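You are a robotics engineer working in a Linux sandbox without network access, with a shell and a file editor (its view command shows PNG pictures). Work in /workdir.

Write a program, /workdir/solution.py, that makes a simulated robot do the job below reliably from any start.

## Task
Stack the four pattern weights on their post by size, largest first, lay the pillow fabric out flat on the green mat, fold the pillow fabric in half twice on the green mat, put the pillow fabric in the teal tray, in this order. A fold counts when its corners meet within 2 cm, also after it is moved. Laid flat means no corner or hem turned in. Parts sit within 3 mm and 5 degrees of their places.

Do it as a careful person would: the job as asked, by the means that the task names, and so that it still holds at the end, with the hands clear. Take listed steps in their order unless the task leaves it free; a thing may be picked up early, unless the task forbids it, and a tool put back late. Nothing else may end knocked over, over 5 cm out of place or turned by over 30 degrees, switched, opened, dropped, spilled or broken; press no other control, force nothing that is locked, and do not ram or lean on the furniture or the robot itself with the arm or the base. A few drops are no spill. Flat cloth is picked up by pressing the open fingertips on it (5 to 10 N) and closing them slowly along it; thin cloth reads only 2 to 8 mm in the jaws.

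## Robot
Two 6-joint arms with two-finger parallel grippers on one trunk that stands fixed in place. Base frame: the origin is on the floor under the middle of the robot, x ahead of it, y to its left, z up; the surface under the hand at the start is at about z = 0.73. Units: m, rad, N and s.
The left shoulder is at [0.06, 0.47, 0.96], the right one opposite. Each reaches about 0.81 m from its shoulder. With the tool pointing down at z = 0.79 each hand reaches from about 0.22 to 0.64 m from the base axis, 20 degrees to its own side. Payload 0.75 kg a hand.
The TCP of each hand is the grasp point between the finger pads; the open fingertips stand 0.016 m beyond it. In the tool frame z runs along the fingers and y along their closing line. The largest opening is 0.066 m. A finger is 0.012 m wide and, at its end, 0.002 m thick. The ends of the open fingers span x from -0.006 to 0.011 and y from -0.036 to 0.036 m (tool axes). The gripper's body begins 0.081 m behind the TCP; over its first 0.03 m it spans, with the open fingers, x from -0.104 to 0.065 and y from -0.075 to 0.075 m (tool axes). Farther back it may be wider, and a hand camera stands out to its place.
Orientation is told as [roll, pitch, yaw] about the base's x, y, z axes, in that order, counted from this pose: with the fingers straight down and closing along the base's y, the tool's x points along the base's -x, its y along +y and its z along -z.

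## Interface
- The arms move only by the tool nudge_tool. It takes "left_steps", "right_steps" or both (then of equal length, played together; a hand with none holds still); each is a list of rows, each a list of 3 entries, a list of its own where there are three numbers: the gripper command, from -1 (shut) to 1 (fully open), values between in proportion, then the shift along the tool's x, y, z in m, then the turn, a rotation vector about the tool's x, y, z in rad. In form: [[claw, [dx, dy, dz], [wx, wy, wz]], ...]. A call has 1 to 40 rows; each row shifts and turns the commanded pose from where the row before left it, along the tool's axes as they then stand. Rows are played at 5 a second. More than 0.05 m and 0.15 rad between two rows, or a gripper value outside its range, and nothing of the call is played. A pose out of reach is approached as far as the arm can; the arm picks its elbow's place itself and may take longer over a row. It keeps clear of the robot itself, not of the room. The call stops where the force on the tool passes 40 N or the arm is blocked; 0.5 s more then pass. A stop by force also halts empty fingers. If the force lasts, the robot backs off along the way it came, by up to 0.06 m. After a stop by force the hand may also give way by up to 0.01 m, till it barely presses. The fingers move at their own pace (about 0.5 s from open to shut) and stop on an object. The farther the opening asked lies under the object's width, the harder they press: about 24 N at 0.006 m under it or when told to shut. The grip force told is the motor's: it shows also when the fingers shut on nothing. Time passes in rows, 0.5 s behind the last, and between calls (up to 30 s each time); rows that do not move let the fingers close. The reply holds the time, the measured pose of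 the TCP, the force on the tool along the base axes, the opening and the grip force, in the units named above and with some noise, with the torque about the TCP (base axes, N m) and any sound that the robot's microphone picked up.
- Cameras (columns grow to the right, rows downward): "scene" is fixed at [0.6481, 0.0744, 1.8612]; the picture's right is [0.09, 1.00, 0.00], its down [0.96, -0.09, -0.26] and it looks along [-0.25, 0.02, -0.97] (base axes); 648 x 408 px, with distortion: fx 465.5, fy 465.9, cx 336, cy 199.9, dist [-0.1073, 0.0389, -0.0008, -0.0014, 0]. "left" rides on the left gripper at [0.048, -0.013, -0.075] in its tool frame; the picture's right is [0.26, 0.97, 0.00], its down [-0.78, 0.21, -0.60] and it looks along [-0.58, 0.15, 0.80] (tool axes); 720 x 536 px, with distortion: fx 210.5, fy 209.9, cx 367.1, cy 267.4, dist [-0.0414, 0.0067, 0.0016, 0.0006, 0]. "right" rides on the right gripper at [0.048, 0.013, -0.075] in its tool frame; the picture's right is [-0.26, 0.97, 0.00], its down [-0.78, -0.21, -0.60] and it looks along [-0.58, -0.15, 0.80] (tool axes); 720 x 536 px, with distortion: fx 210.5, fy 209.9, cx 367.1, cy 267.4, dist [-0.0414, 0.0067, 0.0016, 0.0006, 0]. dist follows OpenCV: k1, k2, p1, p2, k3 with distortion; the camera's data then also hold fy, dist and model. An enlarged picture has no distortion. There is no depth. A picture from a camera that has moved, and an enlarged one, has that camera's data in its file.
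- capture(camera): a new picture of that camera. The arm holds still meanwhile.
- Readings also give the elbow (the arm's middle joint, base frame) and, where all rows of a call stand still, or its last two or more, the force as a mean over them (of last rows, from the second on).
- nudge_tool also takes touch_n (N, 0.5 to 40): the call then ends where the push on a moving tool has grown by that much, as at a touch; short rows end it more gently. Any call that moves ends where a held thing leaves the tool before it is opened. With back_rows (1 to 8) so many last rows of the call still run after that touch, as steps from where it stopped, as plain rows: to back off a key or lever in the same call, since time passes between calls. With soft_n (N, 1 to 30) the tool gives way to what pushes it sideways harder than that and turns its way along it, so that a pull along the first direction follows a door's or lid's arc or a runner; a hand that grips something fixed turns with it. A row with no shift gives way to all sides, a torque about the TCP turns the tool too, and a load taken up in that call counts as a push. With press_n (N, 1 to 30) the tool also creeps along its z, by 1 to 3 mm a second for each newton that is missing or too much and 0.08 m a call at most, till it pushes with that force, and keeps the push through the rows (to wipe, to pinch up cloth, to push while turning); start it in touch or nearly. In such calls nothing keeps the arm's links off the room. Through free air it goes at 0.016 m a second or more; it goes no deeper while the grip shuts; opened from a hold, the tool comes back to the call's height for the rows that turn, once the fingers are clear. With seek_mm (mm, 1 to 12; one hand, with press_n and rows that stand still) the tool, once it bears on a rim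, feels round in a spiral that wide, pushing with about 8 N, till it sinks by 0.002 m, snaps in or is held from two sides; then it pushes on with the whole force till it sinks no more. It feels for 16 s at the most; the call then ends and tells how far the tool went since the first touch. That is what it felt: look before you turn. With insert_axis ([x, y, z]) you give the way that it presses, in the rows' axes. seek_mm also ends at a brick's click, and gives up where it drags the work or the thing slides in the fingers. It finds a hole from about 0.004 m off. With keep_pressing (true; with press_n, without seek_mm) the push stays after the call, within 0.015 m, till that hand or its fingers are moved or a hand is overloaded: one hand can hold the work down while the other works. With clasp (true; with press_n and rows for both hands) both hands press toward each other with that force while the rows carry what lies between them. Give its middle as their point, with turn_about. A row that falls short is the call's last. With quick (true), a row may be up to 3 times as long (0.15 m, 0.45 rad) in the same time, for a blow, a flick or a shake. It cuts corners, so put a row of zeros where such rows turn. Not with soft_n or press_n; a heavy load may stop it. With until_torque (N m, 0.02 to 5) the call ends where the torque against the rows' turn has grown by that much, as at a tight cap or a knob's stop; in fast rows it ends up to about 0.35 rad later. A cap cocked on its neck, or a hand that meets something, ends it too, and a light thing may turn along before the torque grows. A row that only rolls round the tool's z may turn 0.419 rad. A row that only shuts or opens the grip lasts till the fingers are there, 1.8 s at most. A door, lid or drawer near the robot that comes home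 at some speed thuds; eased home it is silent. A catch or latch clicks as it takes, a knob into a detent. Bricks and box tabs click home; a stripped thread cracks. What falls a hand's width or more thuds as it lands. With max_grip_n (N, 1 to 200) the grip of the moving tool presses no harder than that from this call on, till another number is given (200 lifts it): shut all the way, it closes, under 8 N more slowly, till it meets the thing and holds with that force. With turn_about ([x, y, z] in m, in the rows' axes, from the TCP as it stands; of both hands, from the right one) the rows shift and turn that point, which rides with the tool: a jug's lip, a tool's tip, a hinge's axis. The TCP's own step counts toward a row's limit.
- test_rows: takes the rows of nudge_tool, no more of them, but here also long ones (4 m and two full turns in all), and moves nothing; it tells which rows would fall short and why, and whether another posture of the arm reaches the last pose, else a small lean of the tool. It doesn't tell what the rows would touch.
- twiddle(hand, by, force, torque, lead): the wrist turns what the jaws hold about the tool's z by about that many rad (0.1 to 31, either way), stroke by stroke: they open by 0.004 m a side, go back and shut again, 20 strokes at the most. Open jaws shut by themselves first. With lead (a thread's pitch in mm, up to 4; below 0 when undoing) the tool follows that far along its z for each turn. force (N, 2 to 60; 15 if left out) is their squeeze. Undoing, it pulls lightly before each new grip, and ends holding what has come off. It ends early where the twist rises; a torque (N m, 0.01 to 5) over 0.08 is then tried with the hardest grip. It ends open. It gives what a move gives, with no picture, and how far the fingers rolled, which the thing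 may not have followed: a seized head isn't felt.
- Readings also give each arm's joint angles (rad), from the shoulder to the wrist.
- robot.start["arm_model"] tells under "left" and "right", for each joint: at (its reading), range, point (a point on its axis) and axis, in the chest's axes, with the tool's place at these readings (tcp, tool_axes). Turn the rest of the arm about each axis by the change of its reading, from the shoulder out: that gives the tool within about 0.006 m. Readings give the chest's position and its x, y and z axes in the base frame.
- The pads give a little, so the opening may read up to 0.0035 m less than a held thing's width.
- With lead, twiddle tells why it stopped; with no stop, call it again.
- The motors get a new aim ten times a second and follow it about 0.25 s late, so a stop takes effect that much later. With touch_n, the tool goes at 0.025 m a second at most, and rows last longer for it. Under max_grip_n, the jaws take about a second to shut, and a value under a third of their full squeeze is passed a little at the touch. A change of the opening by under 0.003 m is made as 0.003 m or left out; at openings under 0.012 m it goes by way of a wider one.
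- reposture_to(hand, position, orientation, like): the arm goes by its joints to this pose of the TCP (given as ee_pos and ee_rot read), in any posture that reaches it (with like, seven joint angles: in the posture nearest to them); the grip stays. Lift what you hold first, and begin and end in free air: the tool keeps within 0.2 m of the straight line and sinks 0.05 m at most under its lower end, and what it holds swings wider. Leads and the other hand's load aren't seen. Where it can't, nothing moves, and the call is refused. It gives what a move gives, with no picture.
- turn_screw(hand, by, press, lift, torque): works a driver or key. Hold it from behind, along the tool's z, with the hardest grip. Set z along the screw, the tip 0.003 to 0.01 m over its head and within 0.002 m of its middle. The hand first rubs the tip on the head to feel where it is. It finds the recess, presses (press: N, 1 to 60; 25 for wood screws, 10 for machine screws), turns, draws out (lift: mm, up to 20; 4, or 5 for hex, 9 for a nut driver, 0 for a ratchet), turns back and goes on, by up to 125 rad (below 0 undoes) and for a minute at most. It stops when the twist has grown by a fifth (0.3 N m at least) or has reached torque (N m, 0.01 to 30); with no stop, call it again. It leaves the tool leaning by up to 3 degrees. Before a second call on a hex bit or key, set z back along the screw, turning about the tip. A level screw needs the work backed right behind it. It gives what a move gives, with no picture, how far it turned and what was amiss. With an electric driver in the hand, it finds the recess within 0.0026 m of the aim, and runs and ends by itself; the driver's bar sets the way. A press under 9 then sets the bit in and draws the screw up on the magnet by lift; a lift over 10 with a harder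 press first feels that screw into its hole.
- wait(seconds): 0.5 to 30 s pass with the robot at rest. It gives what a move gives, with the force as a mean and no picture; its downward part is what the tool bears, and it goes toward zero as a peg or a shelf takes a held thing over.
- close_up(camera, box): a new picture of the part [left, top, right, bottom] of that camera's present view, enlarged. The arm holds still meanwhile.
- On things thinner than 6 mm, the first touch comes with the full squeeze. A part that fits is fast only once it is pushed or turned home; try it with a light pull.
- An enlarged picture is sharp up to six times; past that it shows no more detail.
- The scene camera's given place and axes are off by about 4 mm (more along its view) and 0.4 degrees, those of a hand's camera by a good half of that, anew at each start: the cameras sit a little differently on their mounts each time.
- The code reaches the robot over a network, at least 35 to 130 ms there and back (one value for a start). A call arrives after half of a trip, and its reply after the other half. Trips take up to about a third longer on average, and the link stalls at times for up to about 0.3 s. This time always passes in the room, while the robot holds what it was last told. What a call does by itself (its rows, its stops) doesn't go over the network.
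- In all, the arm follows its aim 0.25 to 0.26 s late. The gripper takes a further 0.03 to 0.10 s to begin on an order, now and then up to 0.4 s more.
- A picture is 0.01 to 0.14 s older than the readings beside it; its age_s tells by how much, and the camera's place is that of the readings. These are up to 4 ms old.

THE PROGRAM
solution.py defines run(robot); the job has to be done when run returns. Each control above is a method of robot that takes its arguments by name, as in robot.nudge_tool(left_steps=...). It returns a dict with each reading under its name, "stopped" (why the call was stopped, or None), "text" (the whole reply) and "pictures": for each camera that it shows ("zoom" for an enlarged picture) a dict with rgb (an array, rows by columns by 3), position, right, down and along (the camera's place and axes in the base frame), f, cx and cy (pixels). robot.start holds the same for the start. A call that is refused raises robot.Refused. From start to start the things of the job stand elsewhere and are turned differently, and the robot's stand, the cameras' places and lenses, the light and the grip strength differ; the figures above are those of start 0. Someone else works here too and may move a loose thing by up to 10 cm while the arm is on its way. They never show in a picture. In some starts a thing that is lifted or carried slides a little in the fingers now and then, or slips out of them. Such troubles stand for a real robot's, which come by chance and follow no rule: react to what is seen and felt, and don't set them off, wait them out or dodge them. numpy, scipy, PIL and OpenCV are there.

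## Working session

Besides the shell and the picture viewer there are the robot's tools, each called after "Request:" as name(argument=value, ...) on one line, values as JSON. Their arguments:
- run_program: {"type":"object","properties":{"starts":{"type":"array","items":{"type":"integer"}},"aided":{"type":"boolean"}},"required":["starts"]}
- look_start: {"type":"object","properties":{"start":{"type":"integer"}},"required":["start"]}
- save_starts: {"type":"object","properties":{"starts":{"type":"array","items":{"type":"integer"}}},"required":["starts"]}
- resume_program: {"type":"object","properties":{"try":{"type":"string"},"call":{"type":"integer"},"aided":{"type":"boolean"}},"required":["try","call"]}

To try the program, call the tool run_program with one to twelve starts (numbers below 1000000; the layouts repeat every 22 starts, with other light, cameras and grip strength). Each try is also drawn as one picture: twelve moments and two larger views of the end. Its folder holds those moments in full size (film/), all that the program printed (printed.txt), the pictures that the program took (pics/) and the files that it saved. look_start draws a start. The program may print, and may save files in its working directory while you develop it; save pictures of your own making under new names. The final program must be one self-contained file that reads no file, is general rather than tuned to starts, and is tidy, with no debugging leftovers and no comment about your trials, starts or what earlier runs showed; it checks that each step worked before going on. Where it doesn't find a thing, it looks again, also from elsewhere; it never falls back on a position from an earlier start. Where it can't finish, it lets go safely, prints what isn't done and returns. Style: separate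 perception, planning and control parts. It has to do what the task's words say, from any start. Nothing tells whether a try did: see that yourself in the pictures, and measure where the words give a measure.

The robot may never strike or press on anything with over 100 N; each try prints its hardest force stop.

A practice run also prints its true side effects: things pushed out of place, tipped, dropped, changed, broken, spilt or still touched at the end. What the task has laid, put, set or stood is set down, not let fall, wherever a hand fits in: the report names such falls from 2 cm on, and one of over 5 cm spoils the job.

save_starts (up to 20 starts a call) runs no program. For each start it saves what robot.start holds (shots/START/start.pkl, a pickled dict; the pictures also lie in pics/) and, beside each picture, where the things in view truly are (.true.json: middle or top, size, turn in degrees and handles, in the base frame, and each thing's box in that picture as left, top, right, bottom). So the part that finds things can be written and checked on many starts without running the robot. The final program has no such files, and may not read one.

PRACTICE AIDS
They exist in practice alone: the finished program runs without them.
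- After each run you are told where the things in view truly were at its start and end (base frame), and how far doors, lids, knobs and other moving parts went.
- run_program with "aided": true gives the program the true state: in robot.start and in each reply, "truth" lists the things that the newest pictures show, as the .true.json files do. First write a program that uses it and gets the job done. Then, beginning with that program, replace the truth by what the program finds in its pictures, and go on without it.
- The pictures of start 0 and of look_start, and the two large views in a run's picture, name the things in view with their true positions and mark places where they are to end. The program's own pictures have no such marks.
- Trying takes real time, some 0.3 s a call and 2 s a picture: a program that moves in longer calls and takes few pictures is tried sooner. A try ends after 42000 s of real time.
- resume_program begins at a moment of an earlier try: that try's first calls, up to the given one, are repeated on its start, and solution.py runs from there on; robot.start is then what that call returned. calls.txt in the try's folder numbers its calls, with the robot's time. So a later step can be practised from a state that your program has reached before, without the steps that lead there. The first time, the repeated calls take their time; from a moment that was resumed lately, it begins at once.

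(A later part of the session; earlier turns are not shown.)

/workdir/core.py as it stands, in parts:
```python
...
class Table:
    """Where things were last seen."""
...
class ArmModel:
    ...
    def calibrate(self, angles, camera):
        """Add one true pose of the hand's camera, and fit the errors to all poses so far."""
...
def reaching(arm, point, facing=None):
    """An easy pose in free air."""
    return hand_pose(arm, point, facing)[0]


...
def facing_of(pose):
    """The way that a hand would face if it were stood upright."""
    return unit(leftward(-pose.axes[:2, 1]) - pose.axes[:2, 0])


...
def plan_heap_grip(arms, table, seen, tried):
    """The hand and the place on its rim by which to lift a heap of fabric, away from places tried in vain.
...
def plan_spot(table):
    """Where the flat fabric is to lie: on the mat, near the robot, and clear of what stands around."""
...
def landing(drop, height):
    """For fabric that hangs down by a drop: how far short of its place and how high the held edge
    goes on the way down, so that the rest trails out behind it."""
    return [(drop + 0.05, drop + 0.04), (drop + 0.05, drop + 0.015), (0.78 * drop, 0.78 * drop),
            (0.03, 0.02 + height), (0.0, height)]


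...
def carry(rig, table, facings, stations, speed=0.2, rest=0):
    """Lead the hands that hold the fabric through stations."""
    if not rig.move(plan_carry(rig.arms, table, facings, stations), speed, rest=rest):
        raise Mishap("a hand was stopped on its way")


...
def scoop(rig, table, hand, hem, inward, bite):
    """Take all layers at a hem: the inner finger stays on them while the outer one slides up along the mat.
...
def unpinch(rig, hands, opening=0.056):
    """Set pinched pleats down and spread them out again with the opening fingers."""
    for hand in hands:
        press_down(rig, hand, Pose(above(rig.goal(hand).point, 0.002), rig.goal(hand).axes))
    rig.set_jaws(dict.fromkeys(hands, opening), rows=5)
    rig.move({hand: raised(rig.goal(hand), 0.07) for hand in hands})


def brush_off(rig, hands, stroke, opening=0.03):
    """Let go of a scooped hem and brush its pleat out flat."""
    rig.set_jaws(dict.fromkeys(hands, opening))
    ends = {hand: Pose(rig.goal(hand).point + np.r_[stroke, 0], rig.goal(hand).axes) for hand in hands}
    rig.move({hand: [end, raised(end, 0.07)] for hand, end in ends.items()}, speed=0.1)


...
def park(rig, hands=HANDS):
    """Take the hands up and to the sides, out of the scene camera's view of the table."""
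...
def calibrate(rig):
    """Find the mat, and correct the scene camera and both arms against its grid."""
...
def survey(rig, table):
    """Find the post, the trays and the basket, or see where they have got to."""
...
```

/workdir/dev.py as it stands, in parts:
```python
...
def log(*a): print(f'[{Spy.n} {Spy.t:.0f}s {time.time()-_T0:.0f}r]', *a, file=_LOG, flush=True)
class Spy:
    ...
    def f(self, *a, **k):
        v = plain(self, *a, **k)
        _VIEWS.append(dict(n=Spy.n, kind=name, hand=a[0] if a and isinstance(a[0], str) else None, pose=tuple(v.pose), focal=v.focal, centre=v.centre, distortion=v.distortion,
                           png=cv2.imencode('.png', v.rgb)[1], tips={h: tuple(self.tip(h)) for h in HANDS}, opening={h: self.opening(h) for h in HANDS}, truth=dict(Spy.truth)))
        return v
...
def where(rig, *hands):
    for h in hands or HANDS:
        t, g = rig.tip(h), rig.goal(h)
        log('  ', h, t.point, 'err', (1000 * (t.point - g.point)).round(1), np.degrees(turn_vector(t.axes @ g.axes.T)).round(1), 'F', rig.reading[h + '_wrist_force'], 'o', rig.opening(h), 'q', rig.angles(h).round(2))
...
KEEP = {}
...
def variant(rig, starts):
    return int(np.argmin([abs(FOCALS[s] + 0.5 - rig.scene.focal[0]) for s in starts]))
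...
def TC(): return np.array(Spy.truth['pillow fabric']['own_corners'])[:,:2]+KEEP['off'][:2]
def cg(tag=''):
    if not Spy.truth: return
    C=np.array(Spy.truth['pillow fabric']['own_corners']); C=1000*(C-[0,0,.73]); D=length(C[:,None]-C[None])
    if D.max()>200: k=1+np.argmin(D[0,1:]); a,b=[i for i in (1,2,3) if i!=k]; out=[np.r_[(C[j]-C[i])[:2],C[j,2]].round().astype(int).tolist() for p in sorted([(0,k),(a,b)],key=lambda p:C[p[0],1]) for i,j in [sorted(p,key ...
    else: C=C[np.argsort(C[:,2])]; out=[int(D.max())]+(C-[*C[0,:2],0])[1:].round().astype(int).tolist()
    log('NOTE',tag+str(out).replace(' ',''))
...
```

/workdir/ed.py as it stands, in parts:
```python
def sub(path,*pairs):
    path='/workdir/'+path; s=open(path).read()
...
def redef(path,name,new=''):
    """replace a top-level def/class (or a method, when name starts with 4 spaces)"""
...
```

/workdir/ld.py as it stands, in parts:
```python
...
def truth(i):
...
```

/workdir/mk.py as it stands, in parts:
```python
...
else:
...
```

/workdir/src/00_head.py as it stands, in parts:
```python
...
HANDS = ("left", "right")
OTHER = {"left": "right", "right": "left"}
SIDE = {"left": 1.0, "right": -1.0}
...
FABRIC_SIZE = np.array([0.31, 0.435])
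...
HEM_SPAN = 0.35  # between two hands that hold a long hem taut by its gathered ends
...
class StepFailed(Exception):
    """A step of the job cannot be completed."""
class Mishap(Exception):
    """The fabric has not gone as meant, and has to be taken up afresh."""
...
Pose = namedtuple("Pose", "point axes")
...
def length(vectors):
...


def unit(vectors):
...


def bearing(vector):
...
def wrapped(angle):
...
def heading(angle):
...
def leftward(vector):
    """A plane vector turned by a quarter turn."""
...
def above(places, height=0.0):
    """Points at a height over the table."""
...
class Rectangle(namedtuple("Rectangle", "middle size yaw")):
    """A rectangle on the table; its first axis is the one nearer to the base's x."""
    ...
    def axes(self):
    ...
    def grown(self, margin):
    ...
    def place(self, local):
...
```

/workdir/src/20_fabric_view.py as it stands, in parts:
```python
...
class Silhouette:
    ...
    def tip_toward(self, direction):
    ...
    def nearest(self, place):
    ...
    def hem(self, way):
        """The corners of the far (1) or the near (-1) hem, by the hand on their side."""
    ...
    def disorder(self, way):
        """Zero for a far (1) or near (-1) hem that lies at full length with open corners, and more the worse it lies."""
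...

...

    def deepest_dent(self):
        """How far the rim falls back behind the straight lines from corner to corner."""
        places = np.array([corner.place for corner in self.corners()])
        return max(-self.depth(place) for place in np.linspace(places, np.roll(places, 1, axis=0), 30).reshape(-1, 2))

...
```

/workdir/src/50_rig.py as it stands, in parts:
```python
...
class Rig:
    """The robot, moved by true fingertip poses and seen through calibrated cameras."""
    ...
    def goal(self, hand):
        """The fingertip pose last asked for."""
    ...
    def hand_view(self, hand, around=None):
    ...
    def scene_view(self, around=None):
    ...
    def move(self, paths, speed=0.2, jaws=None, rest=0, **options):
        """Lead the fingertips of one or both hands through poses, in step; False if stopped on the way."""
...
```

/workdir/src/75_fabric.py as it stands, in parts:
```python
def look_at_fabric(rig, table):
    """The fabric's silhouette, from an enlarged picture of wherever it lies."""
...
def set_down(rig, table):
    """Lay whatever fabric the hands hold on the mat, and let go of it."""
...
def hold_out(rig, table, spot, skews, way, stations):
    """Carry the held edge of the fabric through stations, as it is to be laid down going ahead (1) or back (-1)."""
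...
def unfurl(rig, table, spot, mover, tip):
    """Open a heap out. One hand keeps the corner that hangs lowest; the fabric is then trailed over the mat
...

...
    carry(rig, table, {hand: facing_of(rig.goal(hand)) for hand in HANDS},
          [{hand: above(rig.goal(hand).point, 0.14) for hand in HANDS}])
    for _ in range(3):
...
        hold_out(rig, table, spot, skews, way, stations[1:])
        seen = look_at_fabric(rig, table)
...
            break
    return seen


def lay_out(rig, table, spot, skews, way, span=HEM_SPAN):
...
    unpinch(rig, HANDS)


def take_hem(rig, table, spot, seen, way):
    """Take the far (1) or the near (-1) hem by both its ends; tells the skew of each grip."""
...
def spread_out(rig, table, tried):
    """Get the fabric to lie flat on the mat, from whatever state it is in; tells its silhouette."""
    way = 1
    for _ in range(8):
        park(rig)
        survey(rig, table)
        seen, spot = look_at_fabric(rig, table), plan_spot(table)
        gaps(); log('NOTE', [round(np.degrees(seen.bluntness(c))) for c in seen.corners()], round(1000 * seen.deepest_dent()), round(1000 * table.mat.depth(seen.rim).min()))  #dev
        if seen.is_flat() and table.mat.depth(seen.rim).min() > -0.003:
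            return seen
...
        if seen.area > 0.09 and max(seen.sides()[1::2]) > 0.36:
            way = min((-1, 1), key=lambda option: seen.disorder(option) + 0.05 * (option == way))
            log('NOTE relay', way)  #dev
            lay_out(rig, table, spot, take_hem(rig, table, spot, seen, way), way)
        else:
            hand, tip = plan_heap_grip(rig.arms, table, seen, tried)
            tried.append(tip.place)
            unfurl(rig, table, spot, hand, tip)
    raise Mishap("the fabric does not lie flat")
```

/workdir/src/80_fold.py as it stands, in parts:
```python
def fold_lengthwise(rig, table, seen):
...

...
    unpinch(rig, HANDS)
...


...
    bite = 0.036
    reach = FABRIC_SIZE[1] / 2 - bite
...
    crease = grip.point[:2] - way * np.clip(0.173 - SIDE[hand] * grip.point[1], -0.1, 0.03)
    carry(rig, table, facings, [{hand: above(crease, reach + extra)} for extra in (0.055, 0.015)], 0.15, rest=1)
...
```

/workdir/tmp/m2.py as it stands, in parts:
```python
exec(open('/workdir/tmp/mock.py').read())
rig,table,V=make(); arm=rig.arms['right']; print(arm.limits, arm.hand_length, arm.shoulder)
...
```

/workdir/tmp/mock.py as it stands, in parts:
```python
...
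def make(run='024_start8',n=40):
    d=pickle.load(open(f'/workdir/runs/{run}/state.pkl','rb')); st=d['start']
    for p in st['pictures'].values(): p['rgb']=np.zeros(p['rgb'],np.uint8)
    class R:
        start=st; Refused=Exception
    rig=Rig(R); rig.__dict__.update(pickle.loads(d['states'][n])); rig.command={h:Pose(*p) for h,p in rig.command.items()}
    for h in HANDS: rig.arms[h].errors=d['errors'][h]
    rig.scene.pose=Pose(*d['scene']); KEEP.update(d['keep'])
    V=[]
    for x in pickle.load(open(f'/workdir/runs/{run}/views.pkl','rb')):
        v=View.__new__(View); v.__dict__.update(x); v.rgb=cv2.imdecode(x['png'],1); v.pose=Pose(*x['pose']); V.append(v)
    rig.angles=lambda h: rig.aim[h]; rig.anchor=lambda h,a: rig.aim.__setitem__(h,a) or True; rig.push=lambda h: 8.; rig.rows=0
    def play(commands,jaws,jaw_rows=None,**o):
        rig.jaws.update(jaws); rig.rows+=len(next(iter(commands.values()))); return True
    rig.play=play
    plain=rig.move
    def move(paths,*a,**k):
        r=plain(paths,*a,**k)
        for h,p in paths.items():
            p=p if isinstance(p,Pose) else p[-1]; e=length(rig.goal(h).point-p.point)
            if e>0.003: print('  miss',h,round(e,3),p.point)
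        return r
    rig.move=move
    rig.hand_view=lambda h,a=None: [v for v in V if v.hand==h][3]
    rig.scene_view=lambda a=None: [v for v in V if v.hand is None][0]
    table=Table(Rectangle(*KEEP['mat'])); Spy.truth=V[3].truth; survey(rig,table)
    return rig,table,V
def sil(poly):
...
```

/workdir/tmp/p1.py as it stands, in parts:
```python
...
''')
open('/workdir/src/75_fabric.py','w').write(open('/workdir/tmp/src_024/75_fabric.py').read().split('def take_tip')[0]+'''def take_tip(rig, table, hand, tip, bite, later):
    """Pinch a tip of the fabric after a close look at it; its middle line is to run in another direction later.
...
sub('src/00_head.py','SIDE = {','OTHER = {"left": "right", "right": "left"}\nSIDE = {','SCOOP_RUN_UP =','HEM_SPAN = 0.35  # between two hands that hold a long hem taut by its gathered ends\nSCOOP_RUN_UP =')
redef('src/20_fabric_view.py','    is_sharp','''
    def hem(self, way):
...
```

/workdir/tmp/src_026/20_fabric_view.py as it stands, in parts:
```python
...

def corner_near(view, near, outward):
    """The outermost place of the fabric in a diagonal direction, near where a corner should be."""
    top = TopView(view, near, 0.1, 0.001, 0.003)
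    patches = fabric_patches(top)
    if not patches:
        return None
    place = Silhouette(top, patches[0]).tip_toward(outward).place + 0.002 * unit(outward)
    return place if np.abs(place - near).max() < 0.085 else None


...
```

View /workdir/tmp/a.png

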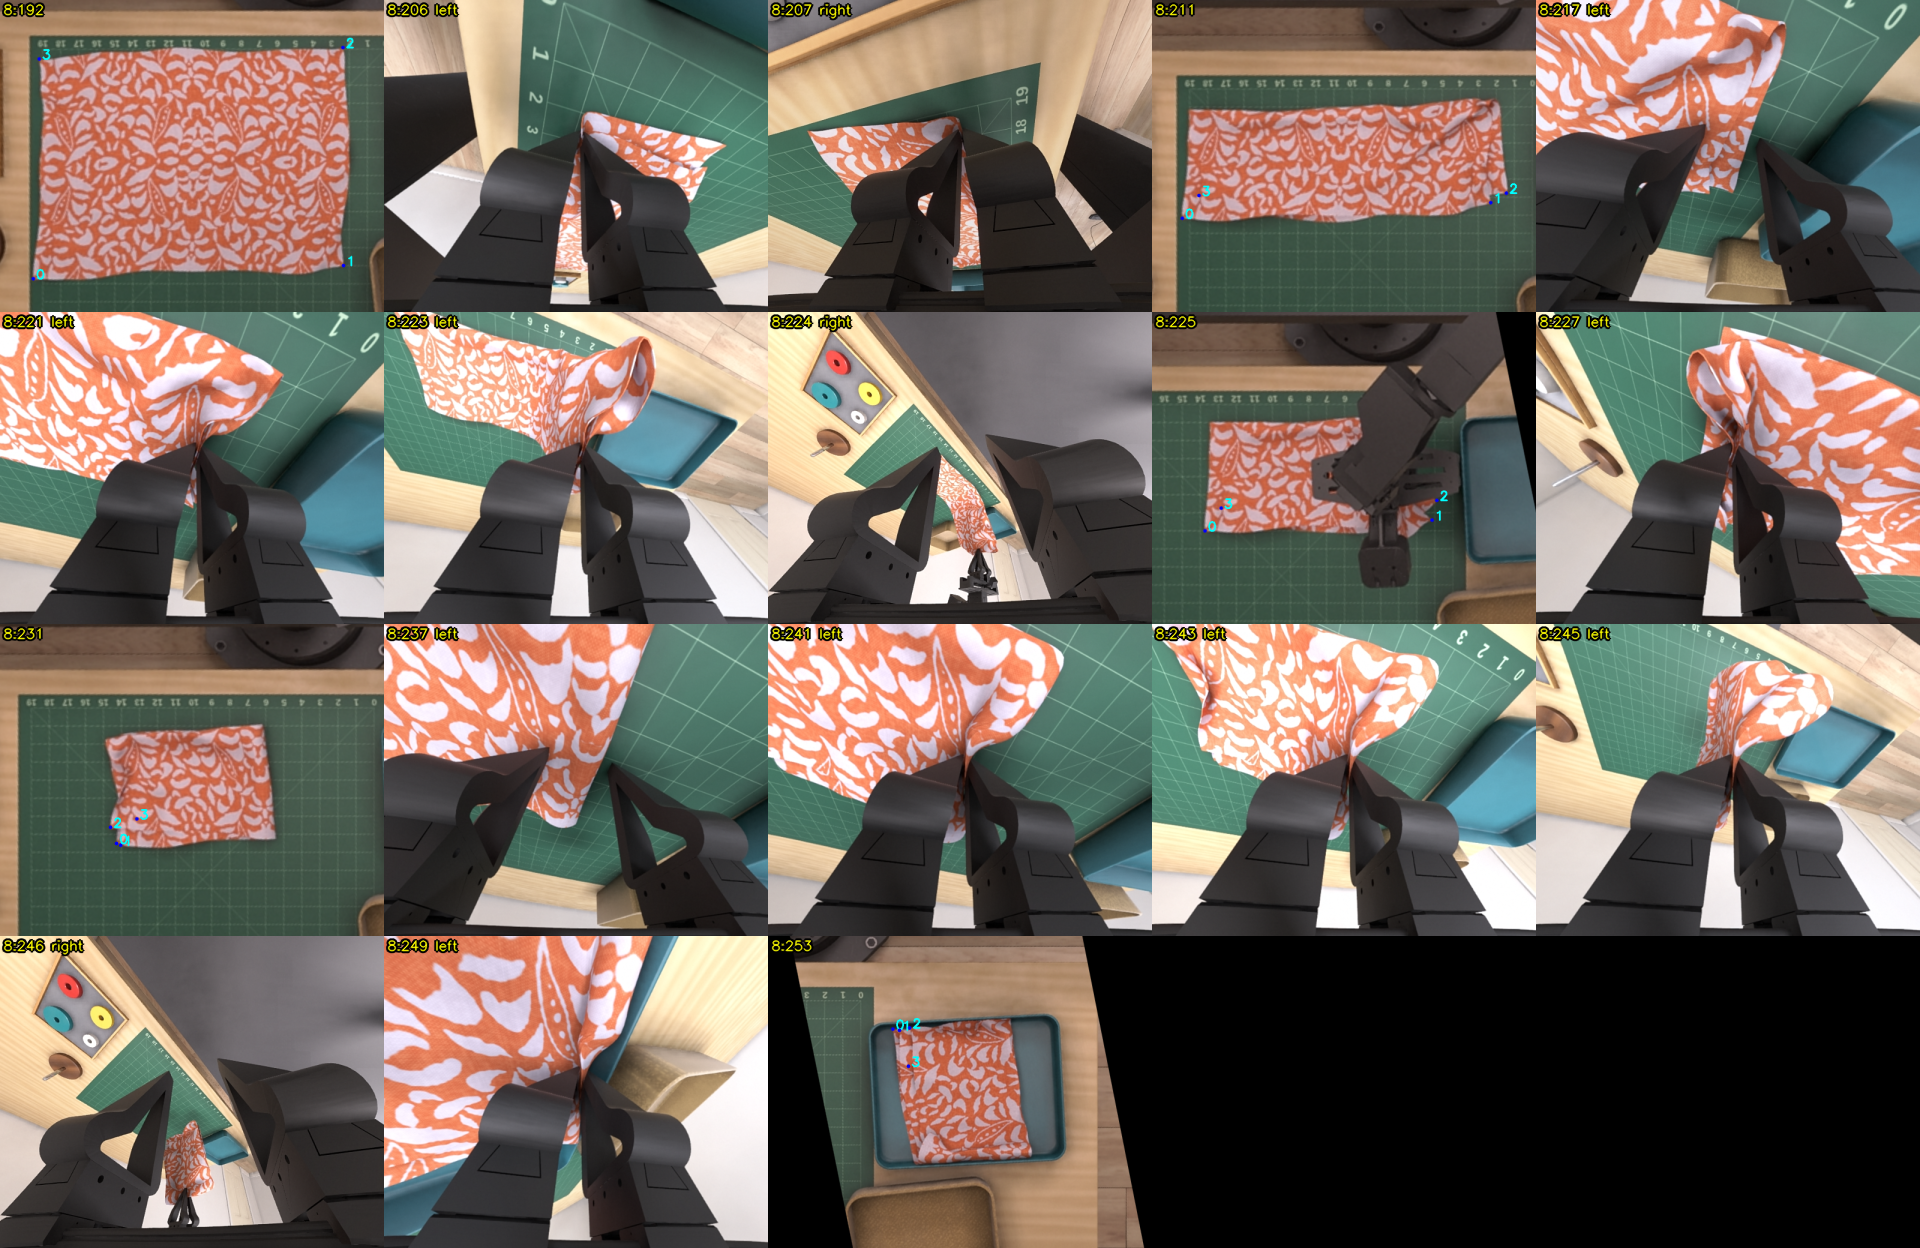

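```bash
cd /workdir && python3 - <<'E'
from ed import *
redef('src/75_fabric.py','lay_out','''
def trail_out(rig, table, spot, skews, way, stations, free):
    """Hang the fabric up by the long hem in the hands and lower it through stations, over again if need be,
    till its free hem, the far (1) or the near (-1) one, lies open on the mat. Tells its silhouette then."""
    carry(rig, table, {hand: facing_of(rig.goal(hand)) for hand in HANDS},
          [{hand: above(rig.goal(hand).point, 0.14) for hand in HANDS}])
    for _ in range(3):
        hold_out(rig, table, spot, skews, way, [(0.0, stations[0][1] - 0.005, 0.38), stations[0]])
        hold_out(rig, table, spot, skews, way, stations[1:])
        seen = look_at_fabric(rig, table)
        log('NOTE dis', round(seen.disorder(free), 2), *map(which_corner, seen.hem(free).values()))  #dev
        if not seen.disorder(free):
            break
    return seen


def lay_out(rig, table, spot, skews, way, span=HEM_SPAN):
    """Lay the fabric on its spot by the long hem in the hands, going ahead (1) or back (-1)."""
    trail_out(rig, table, spot, skews, way, [(way * (0.14 - short), span, height) for short, height in landing(0.3, 0.012)], -way)
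    unpinch(rig, HANDS)
''')
redef('src/20_fabric_view.py','corner_near')
sub('src/20_fabric_view.py','    def deepest_dent(self):','''    def skew(self):
        """How much farther from the middle the near left corner lies than the near right one."""
        right, far_right, far_left, left = (corner.place for corner in self.corners())
        return (length(left - far_right) - length(right - far_left)) / 2

    def deepest_dent(self):''')
open('src/80_fold.py','w').write('''def fold_lengthwise(rig, table, seen):
    """Hang the fabric by its near hem, lay the far hem down where the near one was, and lower the held hem on it.

    The fabric is not cut square, so at one end the upper corner falls short. Tells the hand on that side."""
    spot = plan_spot(table)
    falls_out = {hand: min(SIDE[hand] * seen.skew() + 0.003, 0.002) for hand in HANDS}
    skews = take_hem(rig, table, spot, seen, -1)
    lower = trail_out(rig, table, spot, skews, -1, [(way, HEM_SPAN, height) for way, height in (
        (-0.16, 0.345), (-0.16, 0.315), (-0.045, 0.235), (0.06, 0.16), (0.09, 0.12))], -1)
    if lower.disorder(-1):
        raise Mishap("the lower hem does not lie open")
    right, left = (corner.place for corner in lower.hem(-1).values())
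    across = unit(left - right)
    ahead = -leftward(across)
    ends = {hand: corner.place + falls_out[hand] * unit(SIDE[hand] * FABRIC_SIZE[1] * across - FABRIC_SIZE[0] * ahead)
            + 0.011 * ahead - 0.037 * SIDE[hand] * across for hand, corner in lower.hem(-1).items()}
    facings = {hand: heading(bearing(ahead - SIDE[hand] * across) + skews[hand]) for hand in HANDS}
    log('NOTE out', [round(1000 * falls_out[h]) for h in HANDS[::-1]]); mark()  #dev
    carry(rig, table, facings, [{hand: above(ends[hand] + short * ahead, height) for hand in HANDS}
                                for short, height in ((0.085, 0.09), (0.02, 0.04), (0.0, 0.014))], 0.12)
    [rig.hand_view(h) for h in HANDS]; moved()  #dev
    unpinch(rig, HANDS)
    return min(HANDS, key=falls_out.get)


def fold_across(rig, table, seen, hand, inset=0.055):
    """Lay the strip's end on one hand's side on the other end."""
    bite = 0.036
    reach = FABRIC_SIZE[1] / 2 - bite
    corners = seen.hem(-1)
    way = unit(corners[OTHER[hand]].place - corners[hand].place)
    ahead = SIDE[hand] * leftward(way)
    grip = scoop(rig, table, hand, seen.nearest(corners[hand].place + inset * ahead), way, bite)
    facings, (beyond, inset) = {hand: facing_of(grip)}, np.array([way, ahead]) @ (grip.point[:2] - corners[hand].place)
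    crease = grip.point[:2] - way * np.clip(0.173 - SIDE[hand] * grip.point[1], -0.1, 0.03)
    carry(rig, table, facings, [{hand: above(crease, reach + extra)} for extra in (0.055, 0.015)], 0.15, rest=1)
    lower = look_at_fabric(rig, table)
    corner = lower.tip_toward(way - ahead).place
    swing = wrapped(bearing(corner - lower.nearest(corner - 0.14 * way)) - bearing(corners[OTHER[hand]].place - seen.nearest(corners[OTHER[hand]].place - 0.14 * way)))
    log('NOTE', hand, f'beyond {beyond:.3f} inset {inset:.3f} swing {swing:.2f}'); mark(); rig.hand_view(hand); cg('up')  #dev
    if length(corner - crease - FABRIC_SIZE[1] / 2 * way + inset * ahead) > 0.08:
        raise Mishap("the strip has not followed the hand")
    swing = np.clip(swing, -0.2, 0.2)
    way, facings = heading(bearing(way) + swing), {hand: heading(bearing(facings[hand]) + swing)}
    end = corner + (inset - 0.003) * SIDE[hand] * leftward(way) - (beyond - 0.005) * way
    carry(rig, table, facings, [{hand: above(end - short * way, height)}
                                for short, height in ((0.47 * reach, 0.62 * reach), (0.015, 0.034), (0.0, 0.015))], 0.12)
    where(rig, hand); rig.hand_view(hand); moved()  #dev
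    brush_off(rig, [hand], 0.03 * way)


def put_in_tray(rig, table, seen, side, inset=0.055):
    """Carry the packet by its open edge, the left (1) or the right (-1) one, so that no layer hangs loose,
    and lay it in the tray."""
    bite = 0.038
    ahead, across = seen.box.axes.T
    corner = seen.tip_toward(side * across - ahead).place
    grip = scoop(rig, table, "left", seen.nearest(corner + inset * ahead), -side * across, bite)
    tray = table.vessels["teal tray"].outline
    way = side * tray.axes[:, 1]
    end = tray.place(((grip.point[:2] - seen.middle) @ ahead, side * 0.075))
    drop = FABRIC_SIZE[1] / 2 - bite
    carry(rig, table, {"left": facing_of(grip)}, [{"left": above(grip.point[:2] - 0.06 * side * across, drop + 0.09)}], 0.15)
    rig.hand_view('left'); cg('hang')  #dev
    facings = {"left": heading(bearing(facing_of(grip)) + tray.yaw - seen.box.yaw)}
    carry(rig, table, facings, [{"left": above(end - (drop + 0.005) * way, drop + 0.09)}], 0.15, rest=3)
    carry(rig, table, facings, [{"left": above(end - short * way, height)} for short, height in (
        (drop + 0.005, drop + 0.015), (0.75 * drop, 0.82 * drop), (0.02, 0.042), (0.0, 0.02))], 0.1)
    rig.hand_view('left'); cg('down'); where(rig, 'left')  #dev
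    brush_off(rig, ["left"], 0.015 * way)


''')
E
cat > e22.py <<'E'
STARTS=[0,1,2,3,4,5,8,7,10,13,16,18]
def main(robot):
    rig=Rig(robot); table=Table(calibrate(rig)); v=variant(rig,STARTS); tried=[]; KEEP['limit']=330
    while Spy.t<330:
        try:
            seen=spread_out(rig,table,tried); log('NOTE FLAT',round(Spy.t))
            hand=fold_lengthwise(rig,table,seen); park(rig); seen=look_at_fabric(rig,table); moved(); cg('F1'); peek(rig,seen)
            fold_across(rig,table,seen,hand); park(rig); survey(rig,table); seen=look_at_fabric(rig,table); moved(); cg('F2'); peek(rig,seen)
            put_in_tray(rig,table,seen,-SIDE[hand]); park(rig); look_at_fabric(rig,table); cg('END'); break
        except Mishap as e:
            log('NOTE MISHAP',e); set_down(rig,table)
def peek(rig,seen):
    C=seen.hem(-1)
    for h,c in C.items():
        if length(TC()-c.place).min()<0.05: rig.scene_view(above(Rectangle(c.place,np.full(2,0.2),0.).corners))
E
cat >> dev.py <<'E'
def mark():
    if Spy.truth: C=np.array(Spy.truth['pillow fabric']['own_corners']); k=sorted(np.argsort(C[:,2])[:2],key=lambda i:C[i,1]); KEEP['mark']=(k,C[k,:2])
def moved():
    if Spy.truth: k,B=KEEP['mark']; log('NOTE mv'+str((1000*(np.array(Spy.truth['pillow fabric']['own_corners'])[k,:2]-B)).round().astype(int).tolist()).replace(' ',''))
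E
python3 - <<'E'
from ed import *
sub('src/75_fabric.py','''        if seen.area > 0.09 and''','''        if Spy.t > KEEP.get('limit', 1e9): raise StepFailed('time')  #dev
        if seen.area > 0.09 and''')
sub('tmp/mock.py','rig.anchor=lambda h: None','rig.anchor=lambda h,a: rig.aim.__setitem__(h,a) or True','rig.hand_view=lambda h:','rig.hand_view=lambda h,a=None:')
E
./mk.py e22.py && cat > tmp/m1.py <<'E'
exec(open('/workdir/tmp/mock.py').read())
for mover in HANDS:
    rig,table,V=make(); spot=plan_spot(table); b=table.vessels['basket'].outline; keeper=OTHER[mover]; s=SIDE[mover]
    seq=[]
    def look(rig,table):
        if seq: return seq.pop(0)
        if rig.jaws[mover]<0.01: return sil(spot.corners)
        p=rig.goal(keeper).point[:2]; return sil([p,p+[0,s*0.34],p+[-0.26,s*0.24]])
    S.look_at_fabric=look
    S.hanging_tip=lambda v,r,h: rig.goal(mover).point-np.array([0.01,0.02,0.33 if s>0 else 0.49]); rig.opening=lambda h:0.0017
    pf=rig.follow
    def follow(tracks,*a,**k):
        for h,t in tracks.items():
            t=np.vstack([rig.aim[h],t])
            if np.abs(t[:,4]).min()<0.25 or np.abs(np.diff(t,axis=0)).max()>0.35: print('  sing',h,len(t),t[0].round(2),t[-1].round(2),np.abs(t[:,4]).min().round(2),np.abs(np.diff(t,axis=0)).max(0).round(2),[f.name for f in traceback.extract_stack()][1:-3])
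        return pf(tracks,*a,**k)
    rig.follow=follow
    park(rig); seen=sil(b.grown(-0.02).corners if s>0 else table.mat.grown(-0.1).corners); h,tip=plan_heap_grip(rig.arms,table,seen,[]); print(h,tip)
    unfurl(rig,table,spot,mover,tip); print(rig.rows/5); park(rig)
    fold_lengthwise(rig,table,sil(spot.corners)); park(rig)
    strip=Rectangle(spot.place((-0.06,0)),np.array([0.155,0.435]),spot.yaw); seq.append(sil(Rectangle(np.array([strip.middle[0],s*0.06]),np.array([0.155,0.22]),spot.yaw).corners)); pk=seq[0]
    fold_across(rig,table,sil(strip.corners),mover); park(rig); put_in_tray(rig,table,pk,-s); print(rig.rows/5)
E
python3 tmp/m1.py
```

```text
left Tip(place=array([0.6661, 0.23  ]), inward=array([-0.0814,  0.9967]), angle=3.141592653589793)
42.2
  miss left 0.037 [ 0.3785 -0.0489  0.815 ]
96.0
right Tip(place=array([ 0.3736, -0.1824]), inward=array([0.7071, 0.7071]), angle=1.5969405109590369)
44.2
  miss right 0.038 [0.3781 0.0485 0.815 ]
96.6
```

```bash
cd /workdir && python3 - <<'E'
from ed import *
sub('src/80_fold.py','''    swing = np.clip(swing, -0.2, 0.2)
    way, facings = heading(bearing(way) + swing), {hand: heading(bearing(facings[hand]) + swing)}
''','''    way, facing = heading(np.array([bearing(way), bearing(facings[hand])]) + np.clip(swing, -0.2, 0.2))
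''','''    carry(rig, table, facings, [{hand: above(end - short * way, height)}
                                for short, height in ((0.47 * reach, 0.62 * reach), (0.015, 0.034), (0.0, 0.015))], 0.12)
''','''    axes = reaching(rig.arms[hand], above(end + 0.03 * way, 0.03), facing).axes
    rig.move({hand: [Pose(above(end - short * way, height), axes)
                     for short, height in ((0.47 * reach, 0.62 * reach), (0.015, 0.034), (0.0, 0.017))]}, 0.12)
''')
E
./mk.py e22.py && python3 tmp/m1.py
```

```text
left Tip(place=array([0.6661, 0.23  ]), inward=array([-0.0814,  0.9967]), angle=3.141592653589793)
42.2
95.8
right Tip(place=array([ 0.3736, -0.1824]), inward=array([0.7071, 0.7071]), angle=1.5969405109590369)
44.2
96.4
```

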